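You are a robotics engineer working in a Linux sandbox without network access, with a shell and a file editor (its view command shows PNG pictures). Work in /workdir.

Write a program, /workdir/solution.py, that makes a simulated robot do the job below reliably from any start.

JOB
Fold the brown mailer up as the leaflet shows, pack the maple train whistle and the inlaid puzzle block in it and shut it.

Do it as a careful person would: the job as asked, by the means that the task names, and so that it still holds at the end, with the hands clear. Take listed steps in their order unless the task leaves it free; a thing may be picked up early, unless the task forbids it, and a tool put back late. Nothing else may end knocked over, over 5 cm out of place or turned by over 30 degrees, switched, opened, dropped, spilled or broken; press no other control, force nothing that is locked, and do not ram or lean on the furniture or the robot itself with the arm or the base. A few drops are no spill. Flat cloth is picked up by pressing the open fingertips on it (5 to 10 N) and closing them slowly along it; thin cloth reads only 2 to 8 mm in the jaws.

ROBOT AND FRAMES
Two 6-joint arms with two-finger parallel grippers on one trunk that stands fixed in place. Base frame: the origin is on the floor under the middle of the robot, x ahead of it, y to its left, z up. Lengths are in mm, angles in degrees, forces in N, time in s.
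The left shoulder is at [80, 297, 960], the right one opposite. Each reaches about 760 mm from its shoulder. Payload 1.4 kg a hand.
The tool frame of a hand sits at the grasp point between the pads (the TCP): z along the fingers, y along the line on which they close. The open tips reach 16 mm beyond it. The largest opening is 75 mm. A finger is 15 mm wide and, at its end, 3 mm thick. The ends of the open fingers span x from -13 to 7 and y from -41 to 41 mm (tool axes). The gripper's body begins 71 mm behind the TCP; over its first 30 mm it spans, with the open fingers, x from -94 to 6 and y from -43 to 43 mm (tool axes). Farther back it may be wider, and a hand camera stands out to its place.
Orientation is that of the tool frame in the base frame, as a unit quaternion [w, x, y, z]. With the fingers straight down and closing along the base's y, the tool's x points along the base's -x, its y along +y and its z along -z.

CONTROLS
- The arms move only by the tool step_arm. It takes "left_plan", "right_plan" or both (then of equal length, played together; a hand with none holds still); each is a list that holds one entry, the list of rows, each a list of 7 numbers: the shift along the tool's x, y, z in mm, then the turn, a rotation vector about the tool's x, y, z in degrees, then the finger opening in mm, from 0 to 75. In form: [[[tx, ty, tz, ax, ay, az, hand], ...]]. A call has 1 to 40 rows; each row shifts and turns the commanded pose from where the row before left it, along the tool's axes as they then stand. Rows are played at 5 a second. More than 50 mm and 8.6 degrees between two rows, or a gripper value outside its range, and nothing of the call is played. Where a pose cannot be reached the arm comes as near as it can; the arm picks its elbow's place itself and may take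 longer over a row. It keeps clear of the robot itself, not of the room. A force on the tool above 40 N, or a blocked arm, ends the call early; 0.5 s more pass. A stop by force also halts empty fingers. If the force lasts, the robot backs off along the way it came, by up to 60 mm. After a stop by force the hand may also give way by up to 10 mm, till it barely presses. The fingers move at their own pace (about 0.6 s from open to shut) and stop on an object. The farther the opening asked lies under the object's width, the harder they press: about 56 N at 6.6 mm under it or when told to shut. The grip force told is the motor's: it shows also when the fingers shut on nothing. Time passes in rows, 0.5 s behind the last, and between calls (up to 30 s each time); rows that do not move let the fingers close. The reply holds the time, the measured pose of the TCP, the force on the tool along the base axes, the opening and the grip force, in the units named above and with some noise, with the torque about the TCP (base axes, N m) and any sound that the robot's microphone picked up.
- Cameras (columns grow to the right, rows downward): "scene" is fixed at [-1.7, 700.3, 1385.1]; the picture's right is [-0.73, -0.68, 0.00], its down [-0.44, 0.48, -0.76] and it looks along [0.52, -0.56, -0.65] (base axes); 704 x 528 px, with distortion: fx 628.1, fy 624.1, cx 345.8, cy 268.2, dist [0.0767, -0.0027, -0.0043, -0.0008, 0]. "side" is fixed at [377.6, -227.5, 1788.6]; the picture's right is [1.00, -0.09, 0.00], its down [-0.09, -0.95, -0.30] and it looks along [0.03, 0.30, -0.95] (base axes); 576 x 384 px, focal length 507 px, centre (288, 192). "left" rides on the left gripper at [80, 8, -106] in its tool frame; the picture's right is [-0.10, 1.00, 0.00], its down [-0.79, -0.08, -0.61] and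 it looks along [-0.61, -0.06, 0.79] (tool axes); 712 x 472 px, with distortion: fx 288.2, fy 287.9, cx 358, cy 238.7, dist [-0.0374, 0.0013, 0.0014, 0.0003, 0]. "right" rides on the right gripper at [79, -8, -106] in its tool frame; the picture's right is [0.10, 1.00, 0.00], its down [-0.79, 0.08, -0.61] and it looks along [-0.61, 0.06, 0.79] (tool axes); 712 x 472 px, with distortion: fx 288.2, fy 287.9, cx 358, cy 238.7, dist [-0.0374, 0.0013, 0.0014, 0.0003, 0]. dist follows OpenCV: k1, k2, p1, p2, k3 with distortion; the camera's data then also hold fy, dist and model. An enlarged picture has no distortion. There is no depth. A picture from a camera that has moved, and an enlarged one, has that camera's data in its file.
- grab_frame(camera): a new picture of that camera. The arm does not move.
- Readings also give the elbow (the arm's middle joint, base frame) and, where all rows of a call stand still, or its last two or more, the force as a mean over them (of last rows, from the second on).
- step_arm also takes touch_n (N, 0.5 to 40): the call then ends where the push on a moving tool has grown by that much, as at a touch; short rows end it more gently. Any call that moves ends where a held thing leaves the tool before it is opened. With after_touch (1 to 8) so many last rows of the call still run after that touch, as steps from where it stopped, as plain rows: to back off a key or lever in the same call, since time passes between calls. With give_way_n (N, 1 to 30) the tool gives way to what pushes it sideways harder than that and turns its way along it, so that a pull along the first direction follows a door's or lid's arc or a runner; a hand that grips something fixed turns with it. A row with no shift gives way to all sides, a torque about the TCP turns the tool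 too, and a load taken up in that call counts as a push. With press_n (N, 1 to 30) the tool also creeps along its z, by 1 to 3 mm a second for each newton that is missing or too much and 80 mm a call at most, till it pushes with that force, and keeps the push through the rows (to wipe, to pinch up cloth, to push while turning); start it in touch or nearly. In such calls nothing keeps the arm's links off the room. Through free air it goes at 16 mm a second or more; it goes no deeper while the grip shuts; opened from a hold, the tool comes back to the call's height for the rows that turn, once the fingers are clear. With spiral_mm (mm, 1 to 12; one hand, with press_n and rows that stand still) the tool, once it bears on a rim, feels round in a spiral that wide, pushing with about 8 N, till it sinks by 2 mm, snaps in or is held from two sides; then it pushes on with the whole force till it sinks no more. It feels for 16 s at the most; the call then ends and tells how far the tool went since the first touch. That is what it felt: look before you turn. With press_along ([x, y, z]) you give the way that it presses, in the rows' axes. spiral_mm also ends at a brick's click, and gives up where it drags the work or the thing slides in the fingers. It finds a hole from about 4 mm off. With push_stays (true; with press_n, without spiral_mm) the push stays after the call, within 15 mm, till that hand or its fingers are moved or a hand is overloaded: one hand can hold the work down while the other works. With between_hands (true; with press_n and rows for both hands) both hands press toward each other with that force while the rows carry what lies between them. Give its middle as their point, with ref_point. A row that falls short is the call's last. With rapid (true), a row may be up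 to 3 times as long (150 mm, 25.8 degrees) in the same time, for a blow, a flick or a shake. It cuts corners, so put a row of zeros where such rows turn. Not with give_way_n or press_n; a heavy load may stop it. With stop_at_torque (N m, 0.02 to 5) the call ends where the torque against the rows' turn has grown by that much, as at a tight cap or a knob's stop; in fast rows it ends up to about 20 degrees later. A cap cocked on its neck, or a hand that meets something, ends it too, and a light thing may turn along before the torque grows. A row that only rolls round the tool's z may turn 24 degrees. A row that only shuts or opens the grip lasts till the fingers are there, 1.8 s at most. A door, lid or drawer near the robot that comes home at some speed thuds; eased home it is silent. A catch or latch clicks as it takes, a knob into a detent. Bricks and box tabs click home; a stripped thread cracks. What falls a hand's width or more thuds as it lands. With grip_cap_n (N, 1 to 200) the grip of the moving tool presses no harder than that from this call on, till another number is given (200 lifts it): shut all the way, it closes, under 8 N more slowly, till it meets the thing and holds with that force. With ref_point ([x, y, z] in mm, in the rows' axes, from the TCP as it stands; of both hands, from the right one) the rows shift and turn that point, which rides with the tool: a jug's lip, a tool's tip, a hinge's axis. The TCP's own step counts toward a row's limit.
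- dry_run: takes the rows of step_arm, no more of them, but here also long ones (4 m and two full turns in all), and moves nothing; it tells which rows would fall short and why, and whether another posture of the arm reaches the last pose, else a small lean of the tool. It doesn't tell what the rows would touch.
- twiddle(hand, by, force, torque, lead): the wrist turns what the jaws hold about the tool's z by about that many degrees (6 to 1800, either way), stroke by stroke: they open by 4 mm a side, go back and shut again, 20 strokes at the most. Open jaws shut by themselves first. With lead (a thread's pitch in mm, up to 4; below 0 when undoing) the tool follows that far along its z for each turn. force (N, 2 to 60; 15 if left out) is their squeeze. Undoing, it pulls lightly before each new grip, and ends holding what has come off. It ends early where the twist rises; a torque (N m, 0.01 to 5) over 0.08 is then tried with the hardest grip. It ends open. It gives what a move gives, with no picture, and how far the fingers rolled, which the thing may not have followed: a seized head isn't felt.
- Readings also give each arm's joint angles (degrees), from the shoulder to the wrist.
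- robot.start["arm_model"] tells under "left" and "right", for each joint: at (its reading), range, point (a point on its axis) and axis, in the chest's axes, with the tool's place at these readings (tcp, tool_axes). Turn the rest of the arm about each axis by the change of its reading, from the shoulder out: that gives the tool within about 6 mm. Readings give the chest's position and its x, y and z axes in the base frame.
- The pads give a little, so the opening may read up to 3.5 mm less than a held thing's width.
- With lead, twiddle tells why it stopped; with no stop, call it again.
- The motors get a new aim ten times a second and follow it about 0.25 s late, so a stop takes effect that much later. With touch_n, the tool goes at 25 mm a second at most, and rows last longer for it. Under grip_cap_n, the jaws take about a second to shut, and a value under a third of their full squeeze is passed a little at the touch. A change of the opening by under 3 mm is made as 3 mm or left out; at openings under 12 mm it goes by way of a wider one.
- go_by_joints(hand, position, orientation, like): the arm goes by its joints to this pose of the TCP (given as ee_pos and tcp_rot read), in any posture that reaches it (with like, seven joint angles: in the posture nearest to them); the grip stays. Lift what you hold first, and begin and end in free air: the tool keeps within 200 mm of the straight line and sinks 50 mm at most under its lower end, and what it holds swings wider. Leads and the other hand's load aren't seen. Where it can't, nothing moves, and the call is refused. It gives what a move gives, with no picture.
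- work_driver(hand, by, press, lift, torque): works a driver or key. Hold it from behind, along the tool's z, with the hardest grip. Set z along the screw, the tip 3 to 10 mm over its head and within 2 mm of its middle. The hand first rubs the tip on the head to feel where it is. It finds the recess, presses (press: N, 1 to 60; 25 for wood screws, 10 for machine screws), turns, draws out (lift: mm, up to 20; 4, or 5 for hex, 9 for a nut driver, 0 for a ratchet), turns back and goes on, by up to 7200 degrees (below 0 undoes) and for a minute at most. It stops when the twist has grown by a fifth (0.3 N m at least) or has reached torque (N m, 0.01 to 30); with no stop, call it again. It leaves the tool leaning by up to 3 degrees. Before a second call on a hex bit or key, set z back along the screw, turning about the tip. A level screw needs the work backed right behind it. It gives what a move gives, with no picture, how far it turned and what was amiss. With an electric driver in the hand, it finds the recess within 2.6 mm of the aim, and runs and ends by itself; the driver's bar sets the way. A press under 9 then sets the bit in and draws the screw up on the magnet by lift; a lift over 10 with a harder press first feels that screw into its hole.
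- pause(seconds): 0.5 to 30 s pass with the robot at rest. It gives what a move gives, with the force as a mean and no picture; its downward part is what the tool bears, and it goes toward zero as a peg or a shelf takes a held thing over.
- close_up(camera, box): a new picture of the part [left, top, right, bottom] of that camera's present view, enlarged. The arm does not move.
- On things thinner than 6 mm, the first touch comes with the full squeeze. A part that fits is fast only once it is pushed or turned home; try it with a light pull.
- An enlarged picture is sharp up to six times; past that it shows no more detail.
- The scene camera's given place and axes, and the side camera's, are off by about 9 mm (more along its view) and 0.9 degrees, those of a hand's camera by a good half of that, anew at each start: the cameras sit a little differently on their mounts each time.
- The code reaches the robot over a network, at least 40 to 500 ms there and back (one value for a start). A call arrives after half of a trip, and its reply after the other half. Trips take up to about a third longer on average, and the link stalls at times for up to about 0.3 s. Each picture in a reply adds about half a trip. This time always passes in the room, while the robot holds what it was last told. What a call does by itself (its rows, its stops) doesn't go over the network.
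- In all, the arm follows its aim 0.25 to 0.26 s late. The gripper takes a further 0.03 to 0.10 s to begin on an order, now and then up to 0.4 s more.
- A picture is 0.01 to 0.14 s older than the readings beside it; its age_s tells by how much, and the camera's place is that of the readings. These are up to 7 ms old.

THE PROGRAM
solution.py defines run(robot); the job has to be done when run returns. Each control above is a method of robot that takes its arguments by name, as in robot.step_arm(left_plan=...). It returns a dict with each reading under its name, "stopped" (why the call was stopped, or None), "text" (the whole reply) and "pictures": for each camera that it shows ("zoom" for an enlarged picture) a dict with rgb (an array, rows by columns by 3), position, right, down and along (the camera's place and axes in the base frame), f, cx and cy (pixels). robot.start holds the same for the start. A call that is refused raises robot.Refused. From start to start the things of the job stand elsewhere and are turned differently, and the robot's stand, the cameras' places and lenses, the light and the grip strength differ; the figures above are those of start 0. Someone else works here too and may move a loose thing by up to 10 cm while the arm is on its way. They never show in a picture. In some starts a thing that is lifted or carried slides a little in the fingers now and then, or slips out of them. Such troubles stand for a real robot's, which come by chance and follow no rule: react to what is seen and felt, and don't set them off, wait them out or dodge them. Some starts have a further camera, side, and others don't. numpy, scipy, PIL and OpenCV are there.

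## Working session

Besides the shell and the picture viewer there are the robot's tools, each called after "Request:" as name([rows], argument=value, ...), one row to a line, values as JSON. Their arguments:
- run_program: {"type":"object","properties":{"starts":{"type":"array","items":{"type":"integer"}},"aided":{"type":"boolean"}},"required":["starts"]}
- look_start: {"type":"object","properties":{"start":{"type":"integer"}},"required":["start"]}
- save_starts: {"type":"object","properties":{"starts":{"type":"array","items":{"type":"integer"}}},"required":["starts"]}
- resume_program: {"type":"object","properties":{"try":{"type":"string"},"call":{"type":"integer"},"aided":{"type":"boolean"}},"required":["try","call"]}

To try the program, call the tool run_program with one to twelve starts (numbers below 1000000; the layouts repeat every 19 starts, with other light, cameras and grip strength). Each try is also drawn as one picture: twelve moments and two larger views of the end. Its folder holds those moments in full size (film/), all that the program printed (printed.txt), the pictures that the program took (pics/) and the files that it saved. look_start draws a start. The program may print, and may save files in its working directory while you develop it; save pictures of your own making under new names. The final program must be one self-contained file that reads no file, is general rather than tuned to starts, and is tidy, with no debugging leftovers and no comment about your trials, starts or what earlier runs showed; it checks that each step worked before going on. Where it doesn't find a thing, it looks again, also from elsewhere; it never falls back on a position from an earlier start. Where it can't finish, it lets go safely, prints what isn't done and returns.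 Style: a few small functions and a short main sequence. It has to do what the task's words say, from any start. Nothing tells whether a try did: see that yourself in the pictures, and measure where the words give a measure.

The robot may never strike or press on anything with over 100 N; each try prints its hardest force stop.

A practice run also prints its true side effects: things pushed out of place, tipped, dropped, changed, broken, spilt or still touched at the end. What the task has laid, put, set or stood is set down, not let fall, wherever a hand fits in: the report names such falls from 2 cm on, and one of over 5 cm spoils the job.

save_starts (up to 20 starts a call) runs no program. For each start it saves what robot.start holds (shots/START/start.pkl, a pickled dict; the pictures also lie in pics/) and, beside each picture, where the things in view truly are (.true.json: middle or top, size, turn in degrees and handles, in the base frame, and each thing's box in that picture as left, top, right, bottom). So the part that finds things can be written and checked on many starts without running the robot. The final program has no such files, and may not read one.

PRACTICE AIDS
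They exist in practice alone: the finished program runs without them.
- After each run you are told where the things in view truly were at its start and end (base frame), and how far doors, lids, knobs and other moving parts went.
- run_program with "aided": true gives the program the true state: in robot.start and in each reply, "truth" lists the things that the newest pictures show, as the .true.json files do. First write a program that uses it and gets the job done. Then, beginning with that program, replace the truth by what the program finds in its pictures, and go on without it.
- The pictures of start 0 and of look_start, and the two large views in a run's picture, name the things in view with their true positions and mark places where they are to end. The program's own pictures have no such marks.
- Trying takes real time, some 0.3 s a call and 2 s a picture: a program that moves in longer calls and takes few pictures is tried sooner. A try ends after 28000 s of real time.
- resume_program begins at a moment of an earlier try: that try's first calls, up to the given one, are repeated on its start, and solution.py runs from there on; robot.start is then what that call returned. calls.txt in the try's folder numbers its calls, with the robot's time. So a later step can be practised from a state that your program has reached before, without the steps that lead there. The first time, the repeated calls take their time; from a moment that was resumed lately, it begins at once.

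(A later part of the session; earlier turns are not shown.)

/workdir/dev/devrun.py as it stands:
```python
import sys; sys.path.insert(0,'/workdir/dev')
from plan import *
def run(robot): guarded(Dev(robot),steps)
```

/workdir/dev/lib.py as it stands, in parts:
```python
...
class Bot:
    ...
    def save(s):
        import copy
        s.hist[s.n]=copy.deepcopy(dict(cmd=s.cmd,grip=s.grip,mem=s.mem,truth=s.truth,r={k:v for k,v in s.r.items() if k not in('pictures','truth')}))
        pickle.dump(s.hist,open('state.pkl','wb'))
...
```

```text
truly, at the start (base frame, mm): brown mailer middle [468.0, 237.0, 741.0], turned -53.0 degrees; maple train whistle middle [461.0, -94.0, 752.0], turned -146.0 degrees; brown mailer inside top [471.0, 239.0, 743.0], turned -53.0 degrees; inlaid puzzle block middle [506.0, -168.0, 752.0], turned -153.0 degrees; brown mailer left inner wall middle [351.0, 390.0, 741.0], turned to 0.0 degrees (shut 90.0, open 0.0); brown mailer left wall top middle [371.0, 365.0, 741.0], turned to 0.0 degrees (shut 90.0, open 0.0); brown mailer left outer wall middle [391.0, 339.0, 741.0], turned to -0.0 degrees (shut 90.0, open 0.0); brown mailer left back ear middle [464.0, 386.0, 741.0], turned to 0.0 degrees (shut 90.0, open 0.0); brown mailer left front ear middle [325.0, 280.0, 741.0], turned to -0.0 degrees (shut 90.0, open 0.0); brown mailer left lid wing middle [543.0, 430.0, 741.0], turned to 0.0 degrees (shut 90.0, open 0.0); order tray middle [485.0, -132.0, 746.0], turned -149.0 degrees; brown mailer back wall middle [539.0, 291.0, 741.0], turned to -0.0 degrees (shut 90.0, open 0.0)
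truly, at the end (base frame, mm): brown mailer middle [384.0, 104.0, 741.0], turned -91.0 degrees; maple train whistle middle [416.0, 100.0, 751.0], turned -89.0 degrees; brown mailer inside top [388.0, 104.0, 743.0], turned -91.0 degrees; inlaid puzzle block middle [362.0, 78.0, 751.0], turned -91.0 degrees; brown mailer left wall top middle [385.0, 200.0, 801.0], turned to 89.6 degrees (shut 90.0, open 0.0); brown mailer left front ear middle [352.0, 200.0, 770.0], turned to 89.5 degrees (shut 90.0, open 0.0); brown mailer left outer wall middle [385.0, 203.0, 771.0], turned to 89.5 degrees (shut 90.0, open 0.0); brown mailer left inner wall middle [385.0, 196.0, 772.0], turned to 89.7 degrees (shut 90.0, open 0.0); brown mailer left lid wing middle [385.0, 186.0, 777.0], turned to 103.2 degrees (shut 90.0, open 0.0); brown mailer left back ear middle [417.0, 199.0, 769.0], turned to 89.5 degrees (shut 90.0, open 0.0); brown mailer front wall middle [325.0, 105.0, 771.0], turned to 89.3 degrees (shut 90.0, open 0.0); brown mailer tuck flap middle [328.0, 105.0, 770.0], turned to 88.2 degrees (shut 90.0, open 0.0); brown mailer lid middle [385.0, 104.0, 798.0], turned to 91.4 degrees (shut 90.0, open 0.0)
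truly, parts that move: brown mailer left inner wall turns from 90 (shut) to 0 (open) degrees: 0 at the start, 0 to 110 on the way, 89.7 at the end; brown mailer left wall top turns from 90 (shut) to 0 (open) degrees: 0 at the start, 0 to 91.6 on the way, 89.6 at the end; brown mailer left outer wall turns from 90 (shut) to 0 (open) degrees: -0 at the start, -0 to 90.5 on the way, 89.5 at the end; brown mailer left back ear turns from 90 (shut) to 0 (open) degrees: 0 at the start, -32.6 to 152.4 on the way, 89.5 at the end; brown mailer left front ear turns from 90 (shut) to 0 (open) degrees: -0 at the start, -34.8 to 156 on the way, 89.5 at the end; brown mailer left lid wing turns from 90 (shut) to 0 (open) degrees: 0 at the start, -0.2 to 172 on the way, 103.2 at the end; brown mailer back wall turns from 90 (shut) to 0 (open) degrees: -0 at the start, -0.7 to 147.5 on the way, 90.9 at the end; brown mailer front wall turns from 90 (shut) to 0 (open) degrees: 0 at the start, -0.5 to 138.3 on the way, 89.3 at the end
The mailer is folded, packed and shut.

start 5711: the program ran to its end; ended at 2211 s after 674 calls; force stops 0; side effects: none; picture: runs/082_start5711/film.png
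truly, at the start (base frame, mm): brown mailer middle [356.0, 51.0, 741.0], turned -96.0 degrees; maple train whistle middle [396.0, -294.0, 752.0], turned -162.0 degrees; brown mailer inside top [360.0, 51.0, 743.0], turned -96.0 degrees; inlaid puzzle block middle [418.0, -378.0, 752.0], turned -169.0 degrees; brown mailer front wall middle [268.0, 61.0, 741.0], turned to 0.0 degrees (shut 90.0, open 0.0); brown mailer right front ear middle [256.0, -60.0, 741.0], turned to -0.0 degrees (shut 90.0, open 0.0); brown mailer right outer wall middle [342.0, -76.0, 741.0], turned to -0.0 degrees (shut 90.0, open 0.0); brown mailer left front ear middle [282.0, 181.0, 741.0], turned to -0.0 degrees (shut 90.0, open 0.0); brown mailer right wall top middle [339.0, -109.0, 741.0], turned to 0.0 degrees (shut 90.0, open 0.0); brown mailer back wall middle [444.0, 41.0, 741.0], turned to -0.0 degrees (shut 90.0, open 0.0); brown mailer left outer wall middle [370.0, 178.0, 741.0], turned to -0.0 degrees (shut 90.0, open 0.0); brown mailer right inner wall middle [335.0, -141.0, 741.0], turned to 0.0 degrees (shut 90.0, open 0.0); brown mailer right back ear middle [430.0, -79.0, 741.0], turned to 0.0 degrees (shut 90.0, open 0.0); brown mailer left wall top middle [373.0, 211.0, 741.0], turned to 0.0 degrees (shut 90.0, open 0.0); brown mailer left back ear middle [456.0, 162.0, 741.0], turned to 0.0 degrees (shut 90.0, open 0.0); brown mailer left inner wall middle [377.0, 243.0, 741.0], turned to 0.0 degrees (shut 90.0, open 0.0)
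truly, at the end (base frame, mm): brown mailer middle [378.0, 86.0, 741.0], turned -88.0 degrees; maple train whistle middle [412.0, 82.0, 751.0], turned -87.0 degrees; brown mailer inside top [382.0, 86.0, 743.0], turned -88.0 degrees; inlaid puzzle block middle [361.0, 51.0, 751.0], turned -89.0 degrees; order tray middle [405.0, -329.0, 746.0], turned -165.0 degrees; brown mailer left wall top middle [375.0, 181.0, 801.0], turned to 89.6 degrees (shut 90.0, open 0.0); brown mailer left front ear middle [342.0, 180.0, 770.0], turned to 89.5 degrees (shut 90.0, open 0.0); brown mailer left outer wall middle [375.0, 185.0, 771.0], turned to 89.5 degrees (shut 90.0, open 0.0); brown mailer left inner wall middle [375.0, 177.0, 772.0], turned to 89.7 degrees (shut 90.0, open 0.0); brown mailer left lid wing middle [376.0, 168.0, 777.0], turned to 103.2 degrees (shut 90.0, open 0.0); brown mailer left back ear middle [407.0, 182.0, 769.0], turned to 89.5 degrees (shut 90.0, open 0.0)
truly, parts that move: brown mailer front wall turns from 90 (shut) to 0 (open) degrees: 0 at the start, -0.7 to 137.4 on the way, 89.2 at the end; brown mailer right front ear turns from 90 (shut) to 0 (open) degrees: -0 at the start, -4 to 163.4 on the way, 89.5 at the end; brown mailer right outer wall turns from 90 (shut) to 0 (open) degrees: -0 at the start, -0.2 to 90.5 on the way, 89.5 at the end; brown mailer left front ear turns from 90 (shut) to 0 (open) degrees: -0 at the start, -34.4 to 157.6 on the way, 89.5 at the end; brown mailer right wall top turns from 90 (shut) to 0 (open) degrees: 0 at the start, 0 to 88.8 on the way, 87.1 at the end; brown mailer back wall turns from 90 (shut) to 0 (open) degrees: -0 at the start, -1 to 148.2 on the way, 91.3 at the end; brown mailer left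 outer wall turns from 90 (shut) to 0 (open) degrees: -0 at the start, -0 to 90.5 on the way, 89.5 at the end; brown mailer right inner wall turns from 90 (shut) to 0 (open) degrees: 0 at the start, 0 to 112.2 on the way, 92.2 at the end
The mailer is folded, packed and shut.

start 5715: the program ran to its end; ended at 1984 s after 542 calls; force stops 0; side effects: none; picture: runs/082_start5715/film.png
truly, at the start (base frame, mm): brown mailer middle [418.0, 30.0, 741.0], turned -86.0 degrees; maple train whistle middle [463.0, -294.0, 752.0], turned 124.0 degrees; brown mailer inside top [422.0, 31.0, 743.0], turned -86.0 degrees; inlaid puzzle block middle [389.0, -339.0, 752.0], turned 117.0 degrees; order tray middle [425.0, -318.0, 746.0], turned 121.0 degrees; brown mailer right inner wall middle [431.0, -162.0, 741.0], turned to 0.0 degrees (shut 90.0, open 0.0); brown mailer right front ear middle [339.0, -96.0, 741.0], turned to -0.0 degrees (shut 90.0, open 0.0); brown mailer right wall top middle [429.0, -130.0, 741.0], turned to 0.0 degrees (shut 90.0, open 0.0); brown mailer front wall middle [330.0, 24.0, 741.0], turned to 0.0 degrees (shut 90.0, open 0.0); brown mailer right outer wall middle [427.0, -97.0, 741.0], turned to -0.0 degrees (shut 90.0, open 0.0); brown mailer left front ear middle [323.0, 145.0, 741.0], turned to -0.0 degrees (shut 90.0, open 0.0); brown mailer left outer wall middle [409.0, 158.0, 741.0], turned to -0.0 degrees (shut 90.0, open 0.0); brown mailer right back ear middle [513.0, -84.0, 741.0], turned to 0.0 degrees (shut 90.0, open 0.0); brown mailer left wall top middle [407.0, 191.0, 741.0], turned to 0.0 degrees (shut 90.0, open 0.0); brown mailer left inner wall middle [405.0, 223.0, 741.0], turned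 to 0.0 degrees (shut 90.0, open 0.0); brown mailer back wall middle [507.0, 37.0, 741.0], turned to -0.0 degrees (shut 90.0, open 0.0)
truly, at the end (base frame, mm): brown mailer middle [375.0, 69.0, 741.0], turned -120.0 degrees; maple train whistle middle [402.0, 50.0, 751.0], turned -119.0 degrees; brown mailer inside top [378.0, 67.0, 743.0], turned -120.0 degrees; inlaid puzzle block middle [342.0, 48.0, 751.0], turned 60.0 degrees; order tray middle [427.0, -316.0, 746.0], turned 121.0 degrees; brown mailer left front ear middle [393.0, 168.0, 770.0], turned to 89.5 degrees (shut 90.0, open 0.0); brown mailer left wall top middle [422.0, 152.0, 800.0], turned to 90.6 degrees (shut 90.0, open 0.0)
truly, parts that move: brown mailer right inner wall turns from 90 (shut) to 0 (open) degrees: 0 at the start, 0 to 107.2 on the way, 86.9 at the end; brown mailer right front ear turns from 90 (shut) to 0 (open) degrees: -0 at the start, -4.1 to 153.4 on the way, 89.5 at the end; brown mailer right wall top turns from 90 (shut) to 0 (open) degrees: 0 at the start, 0 to 93.5 on the way, 92.4 at the end; brown mailer front wall turns from 90 (shut) to 0 (open) degrees: 0 at the start, -0.6 to 137.6 on the way, 89.5 at the end; brown mailer right outer wall turns from 90 (shut) to 0 (open) degrees: -0 at the start, -0.3 to 90.5 on the way, 89.5 at the end; brown mailer left front ear turns from 90 (shut) to 0 (open) degrees: -0 at the start, -34.3 to 150.2 on the way, 89.5 at the end; brown mailer left outer wall turns from 90 (shut) to 0 (open) degrees: -0 at the start, -0 to 90.4 on the way, 89.5 at the end; brown mailer right back ear turns from 90 (shut) to 0 (open) degrees: 0 at the start, -27.8 to 153.6 on the way, 89.5 at the end
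Stopped, because the puzzle block is not to be seen. Not done: pack the whistle and the block, bend the lid's wings and tuck, shut the lid.
```

```bash
cd /workdir; ls runs/082_start5710 runs/082_start5710/pics; cat src/d_vision.py
```

```text
runs/082_start5710:
calls.txt
film
film.png
pics
printed.txt
solution.py

runs/082_start5710/pics:
000_left.json
000_left.png
000_right.json
000_right.png
000_scene.json
000_scene.png
000_side.json
000_side.png
008_left.json
008_left.png
014_right.json
014_right.png
017_right.json
017_right.png
020_right.json
020_right.png
024_left.json
024_left.png
030_right.json
030_right.png
033_right.json
033_right.png
036_right.json
036_right.png
040_left.json
040_left.png
046_right.json
046_right.png
049_right.json
049_right.png
051_right.json
051_right.png
055_left.json
055_left.png
061_right.json
061_right.png
063_right.json
063_right.png
066_right.json
066_right.png
# ---------------------------------------------------------------- pictures

class Picture:
    """A camera's picture, with the arm's readings if the camera rides on a hand."""

    def __init__(self, camera, data, arm=None):
        self.camera, self.data, self.side = camera, data, arm and arm.side
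        self.nominal = pose(data["position"], axes_from(vec(*data["along"]), vec(*data["right"])))
        if arm:
            self.joints, self.mount = arm.joints, inverse(arm.reading) @ self.nominal
        rgb = blurred(data["rgb"], 0.6)
        red, green, blue = rgb.transpose(2, 0, 1)
        self.size, self.bright, self.tan = vec(*red.shape[::-1]), rgb.max(2), red - blue + 0.15 * green
        dark = np.uint8((self.bright < 68) & (red - blue < 0.25 * red + 6))
        self.blocked = cv2.dilate(cv2.morphologyEx(dark, cv2.MORPH_OPEN, np.ones((7, 7))), np.ones((7, 7)))
        red, green, blue = np.log(blurred(rgb, 0.8) + 4).transpose(2, 0, 1)
        warmth, tint = red - blue, green - (red + blue) / 2
        grey = (abs(warmth + 0.05) < 0.2) & (abs(tint) < 0.05) & (self.bright > 110)
        self.warmth, self.tint = (each - np.median(np.r_[each[grey], 0]) for each in (warmth, tint))
        self.brown = np.clip(self.warmth / 0.16 - 0.6, 0, 1) * (self.tint > -0.03) * (self.tint < 0.2)

    @cached_property
    def lines(self):
        """For each of eight directions, how clearly an edge runs square to it near each pixel."""
        down, right = np.gradient(blurred(np.log(np.maximum(self.tan, 0) + 25), 0.9))
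        across = [abs(cos * right + sin * down) for cos, sin in zip(*np.float32(cos_sin(np.arange(8) * 22.5)))]
        clear = [np.clip((across[k] - 1.5 * across[k - 4]) * 30 - 0.2, 0, 1) for k in range(8)]
        return np.array([blurred(cv2.dilate(each, np.ones((3, 3))), 1.3) for each in clear])

    def place(self, errors):
        held = true_pose(self.side, self.joints, errors) @ self.mount if self.side else self.nominal
        return held @ from_twist(errors[..., -12:-6]) @ from_twist(errors[..., -6:])

    def pixels(self, local):
        """Pixels of points given in the camera's frame."""
        depth = np.maximum(local[..., 2], 1e-3)
        x, y = local[..., 0] / depth, local[..., 1] / depth
        k1, k2, p1, p2, k3 = self.data.get("dist", [0] * 5)
        r2 = np.minimum(x * x + y * y, 4)
        gain = 1 + r2 * (k1 + r2 * (k2 + r2 * k3))
        x, y = x * gain + 2 * p1 * x * y + p2 * (r2 + 2 * x * x), y * gain + p1 * (r2 + 2 * y * y) + 2 * p2 * x * y
        return np.stack([self.data["cx"] + self.data["f"] * x,
                         self.data["cy"] + self.data.get("fy", self.data["f"]) * y], -1)

    def block(self, centres, radii):
        """Leave out what lies behind some balls, given in the camera's frame."""
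        for centre, radius, pixel in zip(centres, radii, self.pixels(centres)):
            if centre[2] > 2 * radius and (abs(centre[:2]) < 1.5 * centre[2]).all():
                cv2.circle(self.blocked, np.int32(pixel), int(self.data["f"] * radius / centre[2]), 1, -1)

    def at(self, image, pixels, *layer):
        columns, rows = np.moveaxis(np.clip(pixels + 0.5, 0, self.size - 1).astype(int), -1, 0)
        return image[(*layer, rows, columns)]

    def shows(self, pixels):
        return (abs(pixels - self.size / 2) < self.size / 2 - 3).all(-1) & (self.at(self.blocked, pixels) == 0)


def blurred(image, sigma):
    return cv2.GaussianBlur(np.float32(image), (0, 0), sigma)


@dataclass
class Outline:
    """Points on the borders of a thing's faces, as a camera would see them."""
    index: np.ndarray
    points: np.ndarray         # in the camera's frame
    pixels: np.ndarray
    normals: np.ndarray
    weights: np.ndarray        # zero where a point is hidden
    free: np.ndarray           # nothing of the thing itself lies behind the point

    def seen(self):
        return Outline(*(values[self.weights > 0] for values in vars(self).values()))


def project(picture, index, points, outward, along, seen, free):
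    pixels = picture.pixels(points)
    tangents = picture.pixels(points + along) - pixels
    normals = unit(tangents[..., ::-1] * (1, -1) + 1e-9)
    normals *= np.sign(dot(picture.pixels(points + outward) - pixels, normals))[..., None]
    weights = seen * (points[..., 2] > 30) * np.minimum(np.linalg.norm(tangents, axis=-1) * 1.5, 1)
    return Outline(index, points, pixels, normals, weights, free)


def mailer_outline(picture, camera, place, angles, without=(), every=1):
    """The mailer's outline in a picture; with a stack of places or of angles, a stack of outlines."""
    poses = np.stack(np.broadcast_arrays(*panel_poses(inverse(camera) @ place, angles).values()), -3)
    normals, origins = poses[..., :3, 2], poses[..., :3, 3]
    depths = dot(normals, origins) + BOARD / 2
    counted = ~hanging_on(without)
    index = np.flatnonzero(counted[SAMPLE_PANEL])[::every]
    panel, inner_face = poses[..., SAMPLE_PANEL[index], :3, :], depths[..., SAMPLE_PANEL[index]] < 0
    x, y, z, origin = np.moveaxis(panel, -1, 0)
    middle = x * SAMPLE_POINT[index, :1] + y * SAMPLE_POINT[index, 1:2] + z * BOARD / 2 + origin
    outward = x * SAMPLE_NORMAL[index, :1] + y * SAMPLE_NORMAL[index, 1:2]
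    points = middle + z * BOARD * (inner_face[..., None] - 0.5)
    folds, crease = np.stack(np.broadcast_arrays(180, *map(angles.get, FOLDED_BY.values())), -1), SAMPLE_CREASE[index]
    seen = (abs(dot(z, unit(points))) > 0.12) & (folds[..., crease] > 40) & ((crease == 0) | ~inner_face)
    edge, spots = vec(PLATFORM_FRONT + 4, 0, PLATFORM_TOP) - camera[:3, 3], points @ camera[:3, :3].T
    seen &= (edge[0] * spots[..., 2] > edge[2] * spots[..., 0]) | (spots[..., 2] > edge[2])
    rays, corners = np.float32(points + outward), dot(poses[..., CORNER_PANEL, :3, :], CORNER_POINT[:, None])
    sides = np.cross(corners, corners[..., NEXT_CORNER, :]) * np.sign(depths[..., CORNER_PANEL, None])
    hit = np.logical_and.reduceat(rays @ np.float32(sides).swapaxes(-1, -2) > 0, FIRST_CORNER, -1) & counted
    hit &= SAMPLE_PANEL[index, None] != np.arange(len(PANELS))
    nearer = abs(rays @ normals.swapaxes(-1, -2)) > abs(depths[..., None, :])
    return project(picture, index, points, outward, np.cross(z, outward), seen & ~(hit & nearer).any(-1), ~hit.any(-1))


def evidence(picture, outline):
    """How much the picture speaks for each point of the mailer's outline (below zero: against it)."""
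    pixels, normals, free = outline.pixels, outline.normals, outline.free
    direction = np.round(np.arctan2(normals[..., 1], normals[..., 0]) * 8 / np.pi).astype(int) % 8
    inside, outside, deep, far = (picture.at(picture.brown, pixels + step * normals) for step in (-2.5, 4, -7, 9))
    colours = np.where(free, inside - 0.3 - 0.7 * outside + 0.4 * (deep - far - 1), inside + 0.5 * outside - 1.5)
    return outline.weights * picture.shows(pixels) * (picture.at(picture.lines, pixels, direction) - 0.35 + colours)


def edge_offsets(picture, outline, reaches):
    """For each outline point, how far along its normal the face ends, and whether it clearly does."""
    steps = np.arange(-reaches.max(initial=0) - 3, reaches.max(initial=0) + 3.1, 0.5)
    line = outline.pixels[:, None] + steps[:, None] * outline.normals[:, None]
    profile = map_coordinates(picture.tan, [line[..., 1], line[..., 0]], order=1, mode="nearest")
    drop = -2 * gaussian_filter1d(profile, 1.5, axis=1, order=1)
    drop = np.where(outline.free[:, None], drop, abs(drop)) * picture.shows(line) * (abs(steps) <= reaches[:, None])
    best = np.clip((drop * np.exp(-0.5 * (steps / reaches[:, None]) ** 2)).argmax(1), 1, len(steps) - 2)
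    before, peak, after = (drop[np.arange(len(best)), best + k] for k in (-1, 0, 1))
    offsets = steps[best] + 0.25 * np.clip((before - after) / (before - 2 * peak + after - 1e-9), -1, 1)
    return offsets, peak > 3


# ---------------------------------------------------------------- what is known from the pictures

EDGE_NOISE = 1.8                                 # pixels; generous, since neighbouring points err alike
SHAKE = vec(0.8, 0.8, 0.8, 0.15, 0.15, 0.15)     # what the model leaves unexplained in one picture
ARM_DOUBT = np.r_[0.5, 0.8, 0.8, 3, 1.3, 2.5, 15, 8, 5, 3.5, 3.5, 5, 0.4, 0.4, 0.4, SHAKE]
ARM_DRIFT = np.r_[0.05, 0.1, 0.1, 0.2, 0.2, 0.2, np.zeros(15)]       # from one posture to the next
SCENE_DOUBT = np.r_[6, 6, 12, 0.6, 0.6, 0.6, SHAKE]


class Belief:
    """A Gaussian estimate of the arms' and cameras' errors, the mailer's place and its crease angles."""

    def __init__(self):
        doubts = {"left": ARM_DOUBT, "right": ARM_DOUBT, "scene": SCENE_DOUBT, "place": vec(15, 15, 2),
                  **{name: vec(0.05) for name in HINGES}}
        ends = np.cumsum([len(doubt) for doubt in doubts.values()])
        self.slots = {name: np.arange(end - len(doubts[name]), end) for name, end in zip(doubts, ends)}
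        self.mean, self.free = np.zeros(ends[-1]), []      # the creases that may have moved between two looks
        self.covariance = np.diag(np.concatenate(list(doubts.values())) ** 2)

    def __getitem__(self, name):
        values = self.mean[self.slots[name]]
        return values if len(values) > 1 else values[0]

    def __setitem__(self, name, value):
        self.mean[self.slots[name]] = value

    def doubt(self, name):
        return np.sqrt(np.diag(self.covariance)[self.slots[name]]).max()

    def reset(self, name, value, doubt):
        slots = self.slots[name][-np.size(value):]
        self.mean[slots] = value
        self.covariance[slots, :] = self.covariance[:, slots] = 0
        self.covariance[slots, slots] = np.square(doubt)

    def loosen(self, name, doubt):
        self.covariance[self.slots[name], self.slots[name]] += np.square(doubt)

    def slacken(self, place, creases):
        self.loosen("place", place)
        for hinge in self.free:
            self.loosen(hinge, creases)

    def fix(self, angles):
        """Take note that some creases can move no more."""
        for hinge, angle in angles.items():
            self.reset(hinge, angle, 0.05)
        self.free = [hinge for hinge in self.free if hinge not in angles]

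    def adopt(self, other):
        self.mean, self.covariance = other.mean, other.covariance

    def expect(self, angles=(), doubt=15):
        """Take note of what a motion should have done; it may also have shifted the mailer."""
        self.loosen("place", (4, 4, 2))
        for name, angle in dict(angles).items():
            self.reset(name, angle, doubt)

    @contextmanager
    def supposing(self, changes):
        known = self.mean.copy()
        for name, value in changes.items():
            self[name] = value
        yield
        self.mean = known

    @property
    def place(self):
        return on_table(self["place"])

    @property
    def angles(self):
        return {name: self[name] for name in HINGES}

    def camera(self, picture):
        return picture.place(self[picture.camera])

    def outline(self, picture, angles=(), **options):
        return mailer_outline(picture, self.camera(picture), self.place, {**self.angles, **dict(angles)}, **options)

    def slopes(self, picture, outline):
        """How far each outline point moves along its normal for a unit change of each unknown."""
        back, errors, local = inverse(self.camera(picture)), self[picture.camera], outline.points
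        by_local = np.stack([dot(picture.pixels(local + 0.01 * axis) - outline.pixels, outline.normals) / 0.01
                             for axis in (X, Y, Z)], 1)

        def by_turning(frame, axis, centre):
            return np.radians(dot(np.cross(frame[:3, :3] @ axis, local - apply(frame, centre)), by_local))

        slopes = np.zeros((len(local), len(self.mean)))
        twists = to_twist(back @ picture.place(errors + 0.01 * np.eye(len(errors)))) / 0.01
        slopes[:, self.slots[picture.camera]] = -np.hstack([by_local, np.radians(np.cross(local, by_local))]) @ twists.T
        frames = panel_poses(back @ self.place, self.angles)
        slopes[:, self.slots["place"]] = np.c_[by_local @ back[:3, :2], by_turning(frames["floor"], Z, 0 * Z)]
        for name, hinge in FOLDED_BY.items():
            moved, panel = carried_by(name)[SAMPLE_PANEL[outline.index]], PANELS[name]
            slopes[:, self.slots[hinge][0]] += moved * by_turning(frames[name], panel.axis, panel.hinge)
        return slopes

    def refine(self, pictures, prior, slack):
        """From a guess that is within some mm, fit the outline to the pictures' edges."""
        information = np.linalg.inv(prior.covariance)
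        for share in (1, 0.6, 0.35, 0.2, 0.1, 0.05):
            parts = []
            for picture in pictures:
                outline = self.outline(picture).seen()
                reaches = np.minimum(2.5 + share * slack * picture.data["f"] / outline.points[:, 2], 40)
                offsets, clear = edge_offsets(picture, outline, reaches)
                trust = clear * outline.weights * (0.3 + 0.7 * outline.free)
                parts.append((self.slopes(picture, outline), reaches, offsets, trust))
            slopes, reaches, offsets, trust = map(np.concatenate, zip(*parts))
            change = np.zeros_like(self.mean)
            for narrowing in (2, 3, 4, 6):
                scales = np.maximum(0.6, reaches / narrowing)
                weights = trust / (1 + ((offsets - slopes @ change) / scales) ** 2) ** 2 / EDGE_NOISE ** 2
                total = information + slopes.T @ (slopes * weights[:, None])
                change = np.linalg.solve(total, slopes.T @ (weights * offsets) + information @ (prior.mean - self.mean))
            self.mean += change
            for hinge in HINGES:
                self[hinge] = np.clip(self[hinge], *CREASE_RANGE[hinge.split()[-1]])
        self.covariance = np.linalg.inv(total)

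    def seek(self, pictures, reach, swing, step, without=()):
        """Try places all round the present one, and take the one that the pictures speak for most."""
        shifts = np.column_stack(grid(*[np.arange(-reach, reach + 1, step)] * 2, [0]))
        turns = np.arange(-swing, swing + 0.1, step / 3)
        scores = np.zeros((len(turns), len(shifts)))
        for picture in pictures:
            camera = self.camera(picture)
            for score, place in zip(scores, on_table(self["place"] + np.outer(turns, Z))):
                outline = mailer_outline(picture, camera, place, self.angles, without, every=step).seen()
                moved = picture.pixels(np.float32(outline.points + (shifts @ camera[:3, :3])[:, None]))
                score += evidence(picture, replace(outline, pixels=moved)).sum(-1) * step
        scores -= np.hypot(np.linalg.norm(shifts, axis=1), 3 * turns[:, None]) * 0.2
        best_turn, best_shift = np.unravel_index(scores.argmax(), scores.shape)
        self["place"] += shifts[best_shift] + turns[best_turn] * Z

    def merit(self, pictures, angles=(), without=()):
        """The evidence for the whole outline, in which each patch of a picture counts only once."""
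        total = 0
        for picture in pictures:
            outline = self.outline(picture, angles, without=without, every=2)
            patches = np.atleast_2d(np.clip(outline.pixels // 10, 0, 79).astype(int) @ (1, 80))
            patches += 6400 * np.arange(len(patches))[:, None]
            crowd = np.bincount(patches.ravel(), outline.weights.ravel())[patches]
            total += (evidence(picture, outline) / np.maximum(crowd, 1)).sum(-1)
        return total

    def scan(self, pictures, hinge, prior, span, step, without=()):
        """Try the angles of a crease, where an unexpected one has to be clearly better; gives the best one's score."""
        angles = np.unique(np.clip(self[hinge] + np.arange(-span, span + 1, step), *CREASE_RANGE[hinge.split()[-1]]))
        scores = self.merit(pictures, {hinge: angles}, without) - prior.surprise(hinge, angles)
        self[hinge] = angles[scores.argmax()]
        return scores.max()

    def scan_pair(self, pictures, hinge, next_hinge, prior, without):
        """Try two creases together, since a panel between two others shows little of itself."""
        def score(angle):
            self[hinge] = angle
            return self.scan(pictures, next_hinge, prior, 180, 6, without) - prior.surprise(hinge, angle)

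        score(max(np.arange(*CREASE_RANGE[hinge.split()[-1]], 4), key=score))

    def surprise(self, hinge, angle):
        return 1.5 * np.log1p(((angle - self[hinge]) / max(self.doubt(hinge), 3)) ** 2)

    def support(self, pictures, panels=np.ones(len(PANELS), bool)):
        """The evidence for some panels' outline, and how much of that outline is in view."""
        outlines = [self.outline(picture) for picture in pictures]
        return sum(np.array([evidence(picture, outline), outline.weights * picture.shows(outline.pixels)])
                   for picture, outline in zip(pictures, outlines)) @ panels[SAMPLE_PANEL]

    def attempt(self, pictures, reach, swing, step):
        """A new estimate: the place first, then the creases from the floor outward, then all together."""
        guess = deepcopy(self)
        loose = [hinge for hinge in HINGES if self.doubt(hinge) > 1]
        doubtful = [hinge for hinge in loose if self.doubt(hinge) > 6]
        guess.seek(pictures, reach, swing, step, doubtful)
        for again in (False, True):
            prior = deepcopy(self)
            for count, hinge in enumerate(loose, 1):
                later = [other for other in loose[count:] if other in doubtful and not again]
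                next_hinge = hinge.replace("outer", "inner").replace("lid", "tuck")
                if hinge in doubtful and next_hinge in later:
                    later.remove(next_hinge)
                    guess.scan_pair(pictures, hinge, next_hinge, self, later)
                guess.scan(pictures, hinge, self, 180 if hinge in doubtful else 16, 2, later)
            for name in ("place", *loose):
                prior.loosen(name, np.maximum(abs(guess[name] - self[name]) - 2 * self.doubt(name), 0))
            guess.refine(pictures, prior, 8)
            found, seen = guess.support(pictures, np.transpose([hanging_on([hinge]) for hinge in HINGES]))
            doubtful = loose = [hinge for hinge, poor in zip(HINGES, found < 0.3 * seen - 2)
                                if hinge in doubtful or poor and hinge in loose]
        return guess, *guess.support(pictures)


# ---------------------------------------------------------------- the tray and the things to pack

LYING = 11.0                   # the height of a thing's middle above the table


@dataclass
class Thing:
    """A rectangular thing that lies flat."""
    name: str
    size: np.ndarray
    rim: float                 # how far above its middle its outline shows
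    shade: Callable            # gives for a picture a layer that is higher on the thing than round it
    enough: float              # the share of its outline that has to show
    spot: float = 0            # where it is to go, along the mailer's x
    pose: np.ndarray = None

    def distance(self, points):
        if self.pose is None:
            return points[..., 2] - TABLE
        return np.linalg.norm(np.maximum(abs(apply(inverse(self.pose), points)) - self.size / 2, 0), axis=-1)

    def locate(self, picture, camera, near, reach):
        """Look for the outline round a point of the table; takes note of its place if enough of it shows."""
        shade, place, swing = self.shade(picture), vec(*near[:2], 0), 90
        sides = [(out, along * share) for out, along in ((X, Y), (-X, Y), (Y, X), (-Y, X))
                 for share in np.linspace(-0.38, 0.38, int(2 + 6 * along @ self.size / self.size[0]))]
        outward, along = np.transpose(sides, (1, 0, 2))
        border = (outward / 2 + along) * self.size + (LYING + self.rim) * Z
        for step in (self.size[0] / 25 + 1.5, 2, 0.7):
            shifts = np.arange(-reach, reach + 0.1, step)
            places = place + np.column_stack(grid(shifts, shifts, np.arange(-swing, swing, 120 * step / self.size[0])))
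            frames = np.float32(inverse(camera) @ on_table(places))
            inner, outer = (picture.pixels(apply(frames, border + way * max(step, 2.5) * outward)) for way in (-1, 1))
            inside = picture.at(shade, inner)
            contrast = np.tanh(np.minimum(inside, np.quantile(inside, 0.35, 1)[:, None]) - picture.at(shade, outer))
            scores = (contrast * picture.shows(inner)).mean(1)
            place, reach, swing = places[scores.argmax()], 2 * step, 240 * step / self.size[0]
        self.score = scores.max()
        if scores.max() > self.enough:
            self.pose = on_table(place) @ pose(LYING * Z)
        return scores.max() > self.enough


def teal(picture):
    return 3 * np.clip(picture.tint - picture.warmth, 0, 1)


def pale(picture):
    return 3 * np.log(picture.bright + 20) + np.minimum(picture.warmth, 0.2)


def ruddy(picture):
    return 5 * np.clip(np.minimum(picture.warmth, 0.35) - 5 * picture.tint, 0, 0.5)


def make_things():
    return (Thing("tray", vec(200, 160, 22), -3, teal, 0.4), Thing("whistle", vec(110, 32, 17), 8.5, pale, 0.55, 31),
            Thing("puzzle block", vec(75, 48, 17), 0, ruddy, 0.4, -17))
```

View /workdir/runs/082_start5710/film.png

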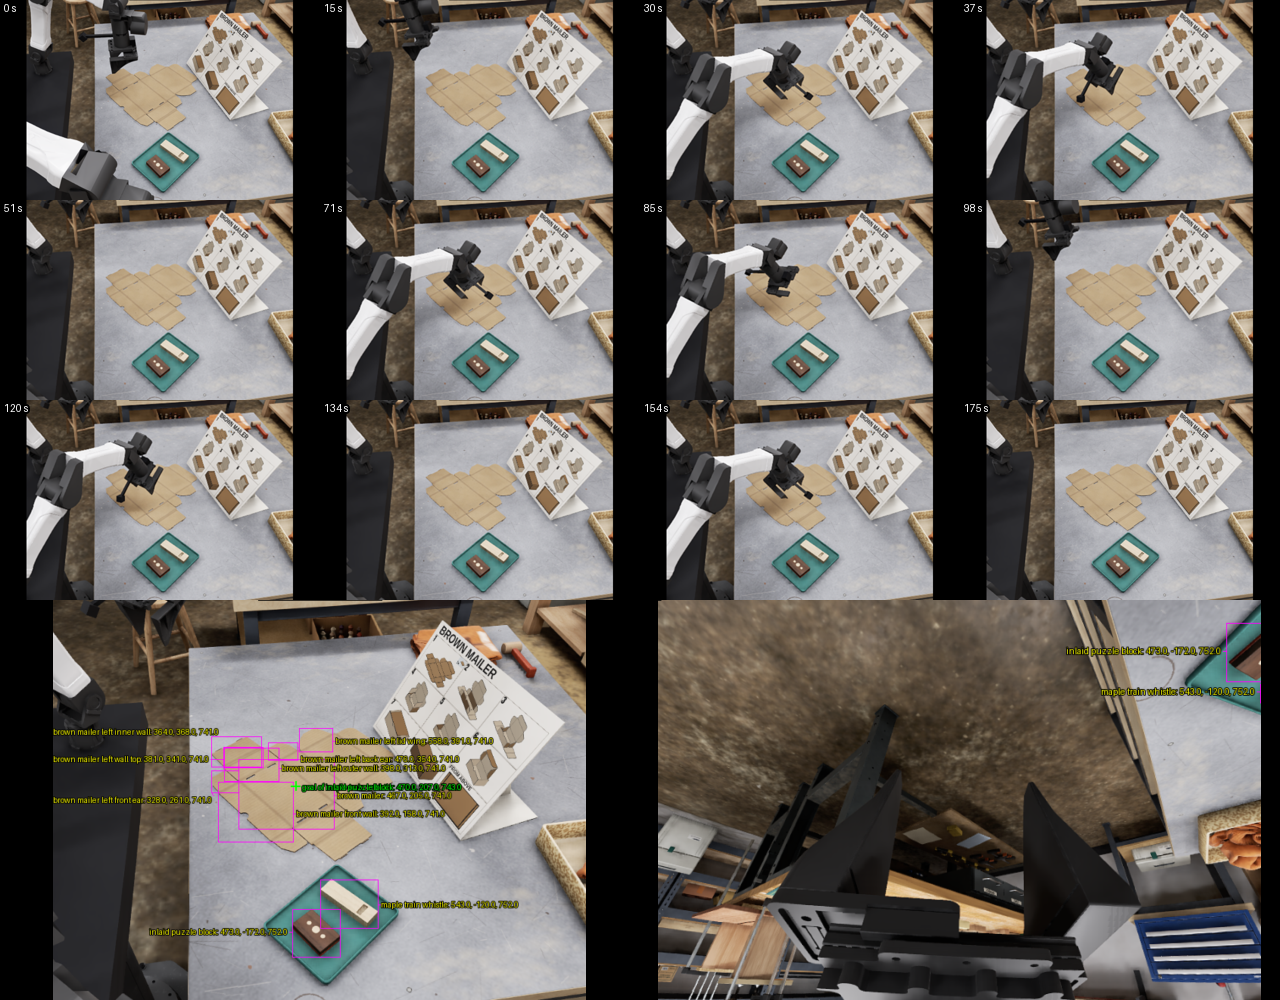

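```bash
cd /workdir; cat dev/mont.py | head -30; cat dev/obs.py; cat runs/082_start5710/calls.txt | head -24 | cut -c1-160; cat runs/082_start5710/pics/014_right.json
```

```text
#!/usr/bin/env python3
"""mont.py [run] [-c cols] [-w width] [-n numbers,..] : montage of the pictures a run took"""
import sys,glob,cv2,numpy as np,argparse,os
ap=argparse.ArgumentParser(); ap.add_argument('run',nargs='?'); ap.add_argument('-c',type=int,default=3); ap.add_argument('-w',type=int,default=528); ap.add_argument('-r',default=None); ap.add_argument('-g',default='pics/*.png'); ap.add_argument('-o',default='m'); ap.add_argument('--gamma',type=float,default=1)
a=ap.parse_args()
run=sorted(glob.glob('/workdir/runs/*'),key=os.path.getmtime)[-1] if not a.run else glob.glob(f'/workdir/runs/{a.run}*')[0]
fs=[f for f in sorted(glob.glob(run+'/'+a.g)) if not os.path.basename(f).startswith('000_')]
if a.r: fs=eval('fs['+a.r+']') if ':' in a.r else [fs[int(i)] for i in a.r.split(',')]
H=a.w*3//4; ims=[]
for f in fs:
    im=cv2.imread(f); k=min(a.w/im.shape[1],H/im.shape[0]); im=cv2.resize(im,None,fx=k,fy=k,interpolation=cv2.INTER_AREA)
    if a.gamma!=1: im=(255*(im/255.)**a.gamma).astype(np.uint8)
    c=np.zeros((H,a.w,3),np.uint8); c[:im.shape[0],:im.shape[1]]=im[:H,:a.w]; cv2.putText(c,os.path.basename(f)[:-4],(4,16),0,0.55,(0,0,255),2); ims.append(c)
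while len(ims)%a.c: ims.append(np.zeros_like(ims[0]))
cv2.imwrite(f'/workdir/my/{a.o}.png',np.vstack([np.hstack(ims[i:i+a.c]) for i in range(0,len(ims),a.c)])); print(run,len(fs))
"""recorded pictures with their truth"""
from plan import *
import types
@cache
def rundir(run): return glob.glob(f'/workdir/runs/{run}*')[0]
@cache
def files(d):
    ns=sorted(int(f[:-4]) for f in os.listdir(d+'/obs')); fs=sorted((f for f in glob.glob(d+'/pics/*.png') if not os.path.basename(f).startswith('000')),key=lambda f:int(os.path.basename(f).split('_')[0]))
    assert len(fs)>=len(ns),(len(fs),len(ns))
    return dict(zip(ns,fs[-len(ns):]))
def modern(old):
    if 'shake' not in old.slots: return old
    b=Belief(); i=np.concatenate([old.slots[k] for k in b.slots]); j=np.concatenate([b.slots[k][:len(old.slots[k])] for k in b.slots])
    b.mean[j]=old.mean[i]; b.covariance[np.ix_(j,j)]=old.covariance[np.ix_(i,i)]; return b
def raw(run,n):
    o=pickle.load(open(f'{rundir(run)}/obs/{n:03d}.pkl','rb')); o['belief']=modern(o['belief']); T=o['truth']
    o['angles']=tied({TRUE[k]:t['now'] for k,t in T.items() if k in TRUE})
    if 'brown mailer' not in T: o['angles'],o['place']=o['belief'].angles,o['belief']['place']; return o
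    m=T['brown mailer']; o['place']=vec(*m['centre'][:2],wrapped(m['yaw']+90,180)); return o
def load(run,n):
    o=raw(run,n); cam=o['camera']; data=dict(o['data']); data['rgb']=cv2.imread(files(rundir(run))[n])[...,::-1].copy()
    b=o['belief']; arms={}
    for side in HAND:
        a=arms[HAND[side]]=Arm.__new__(Arm); a.side,a.name,a.belief,a.reading,a.width,a.load=side,HAND[side],b,o['reading'][side],o['width'][side],o.get('load',{}).get(side,np.zeros((0,4))); a.joints=solve_joints(side,a.reading)
    p=o['pic']=Picture(cam,data,arms.get(cam)); o['arms']=arms
    for a in arms.values():
        if a.name!=cam:
            c,r=arm_balls(a,a.joints,a.width); p.block(apply(inverse(b.camera(p)),c),r)
        else: p.block(apply(inverse(b.camera(p))@a.tool,a.load[:,:3]),a.load[:,3])
    return o
def numbers(run): return sorted(int(f[:-4]) for f in os.listdir(rundir(run)+'/obs'))
@cache
def heads(run): return [(n,(o:=pickle.load(open(f'{rundir(run)}/obs/{n:03d}.pkl','rb')))['camera'],o['why']) for n in numbers(run)]
def truthful(o):
    b=copy.deepcopy(o['belief']); b.reset('place',o['place'],.5)
    for k,v in o['angles'].items(): b.reset(k,v,.3)
    return b
def draw(pic,b=None,k=1,gamma=1,outline=None,block=False):
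    im=(255*(pic.data['rgb'][...,::-1]/255.)**gamma).astype(np.uint8)
    if block: im[pic.blocked>0]=im[pic.blocked>0]//2+(60,0,0)
    im=cv2.resize(im,None,fx=k,fy=k,interpolation=cv2.INTER_CUBIC)
    if b is not None or outline is not None:
        ol=outline or b.outline(pic); ol.weights=ol.weights*pic.shows(ol.pixels); ol=ol.seen(); ev=evidence(pic,ol)
        for i,q in enumerate(ol.pixels): cv2.circle(im,tuple(np.round((q+.5)*k-.5).astype(int)),1,(0,0,255) if ev[i]<0 else (0,200,0) if ol.free[i] else (255,120,0),-1)
    return im
def sheet(ims,c,name='m',scale=1):
    h=max(i.shape[0] for i in ims); w=max(i.shape[1] for i in ims); ims=[cv2.copyMakeBorder(i,0,h-i.shape[0],0,w-i.shape[1],0) for i in ims]
    while len(ims)%c: ims.append(ims[0]*0)
    im=np.vstack([np.hstack(ims[i:i+c]) for i in range(0,len(ims),c)])
    cv2.imwrite(f'/workdir/my/{name}.png',cv2.resize(im,None,fx=scale,fy=scale,interpolation=cv2.INTER_AREA))
def label(im,t): cv2.putText(im,str(t),(4,18),0,0.6,(0,0,255),2); return im
RUNS=[os.path.basename(d) for d in sorted(glob.glob('/workdir/runs/'+os.environ.get('RUN','064')+'*'))]
1 4.2 s step_arm
2 5.1 s go_by_joints
3 9.1 s step_arm
4 9.9 s go_by_joints
5 14.9 s step_arm
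6 15.0 s grab_frame
7 19.9 s step_arm
8 29.6 s step_arm
9 31.0 s step_arm
10 31.1 s grab_frame
11 37.0 s step_arm
12 37.1 s grab_frame
13 43.0 s step_arm
14 43.1 s grab_frame
15 51.2 s step_arm
16 56.1 s step_arm
17 56.2 s grab_frame
18 61.2 s step_arm
19 70.8 s step_arm
20 72.2 s step_arm
21 72.4 s grab_frame
22 78.3 s step_arm
23 78.4 s grab_frame
24 84.5 s step_arm
{"position": [541.5, 13.6, 920.1], "right": [-0.7118, -0.5493, -0.4376], "down": [-0.628, 0.2188, 0.7468], "along": [-0.3145, 0.8064, -0.5007], "f": 288.2, "cx": 358.0, "cy": 238.7, "fy": 287.9, "dist": [-0.0374, 0.0013, 0.0014, 0.0003, 0], "model": "radial", "age_s": 0.028}
```

```bash
cd /workdir; python3 - <<'EOF'
from PIL import Image
d='runs/082_start5710/pics/'
fs=['008_left','014_right','017_right','020_right']
W=Image.new('RGB',(1424,944))
for i,f in enumerate(fs): W.paste(Image.open(d+f+'.png'),(712*(i%2),472*(i//2)))
W.save('my/m.png')
EOF
```

```text
(no output)
```

View /workdir/my/m.png

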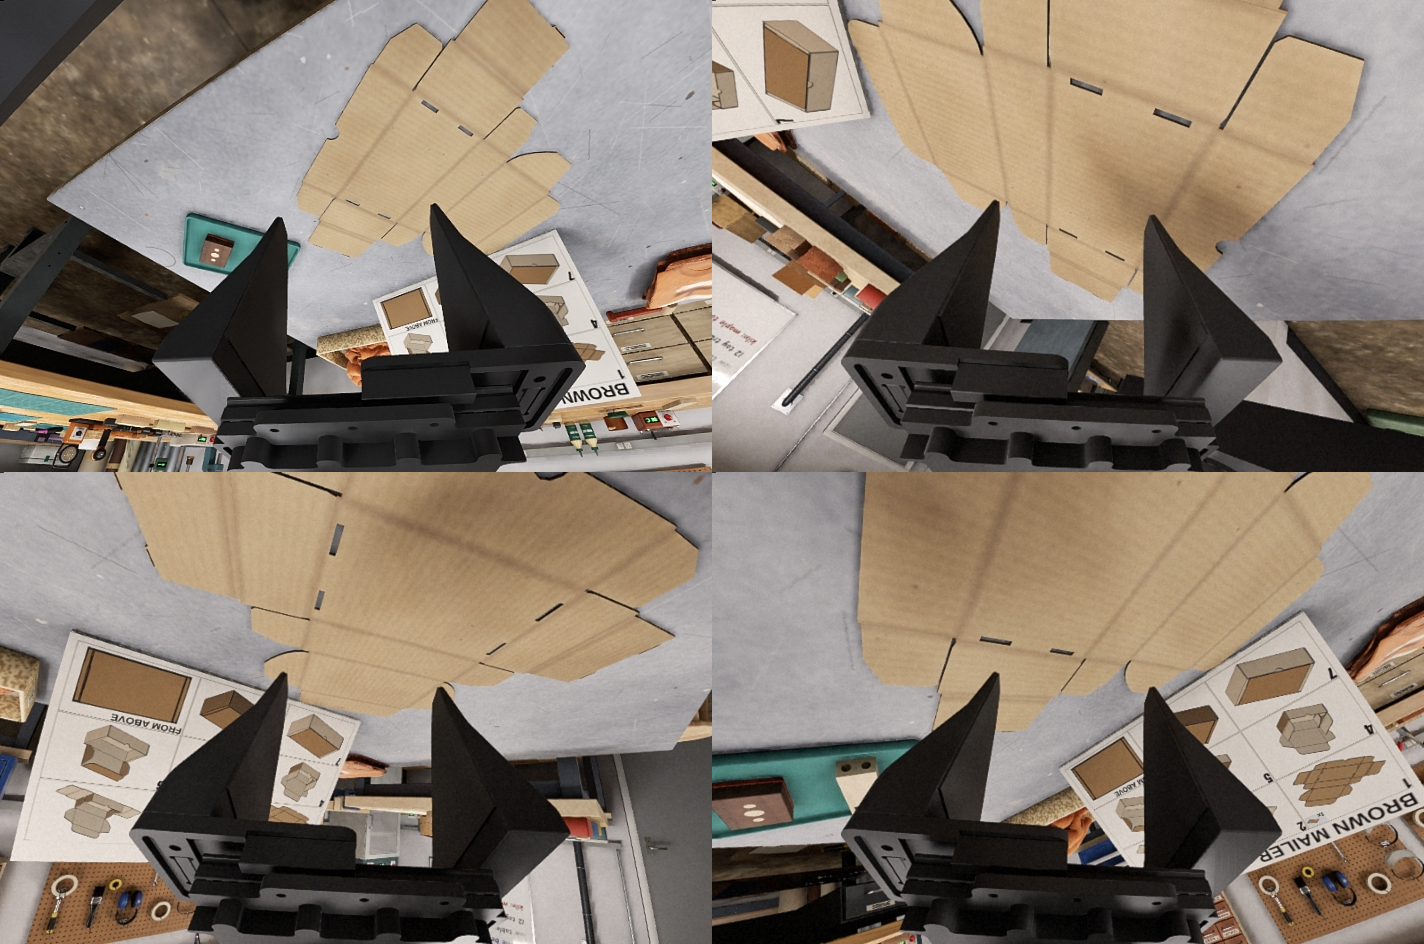

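```bash
cd /workdir; cp dev/devrun.py solution.py; ls runs/082_start5715/pics/*.png | tail -42 | xargs -n1 basename | tr '\n' ' '; python3 dev/mont.py 082_start5715 -r=-33:-21 -c 4 -w 400
```

```text
444_right.png 446_scene.png 448_left.png 461_left.png 464_right.png 466_scene.png 468_right.png 481_left.png 484_right.png 486_scene.png 488_right.png 492_right.png 501_right.png 508_right.png 512_left.png 516_right.png 518_scene.png 520_right.png 524_right.png 532_right.png 542_right.png 546_left.png 550_right.png 552_scene.png 554_right.png 556_right.png 559_right.png 561_right.png 563_right.png 565_right.png 567_right.png 569_right.png 571_right.png 574_left.png 576_left.png 578_left.png 581_right.png 584_right.png 586_right.png 589_left.png 591_left.png 593_left.png /workdir/runs/082_start5715 12
```

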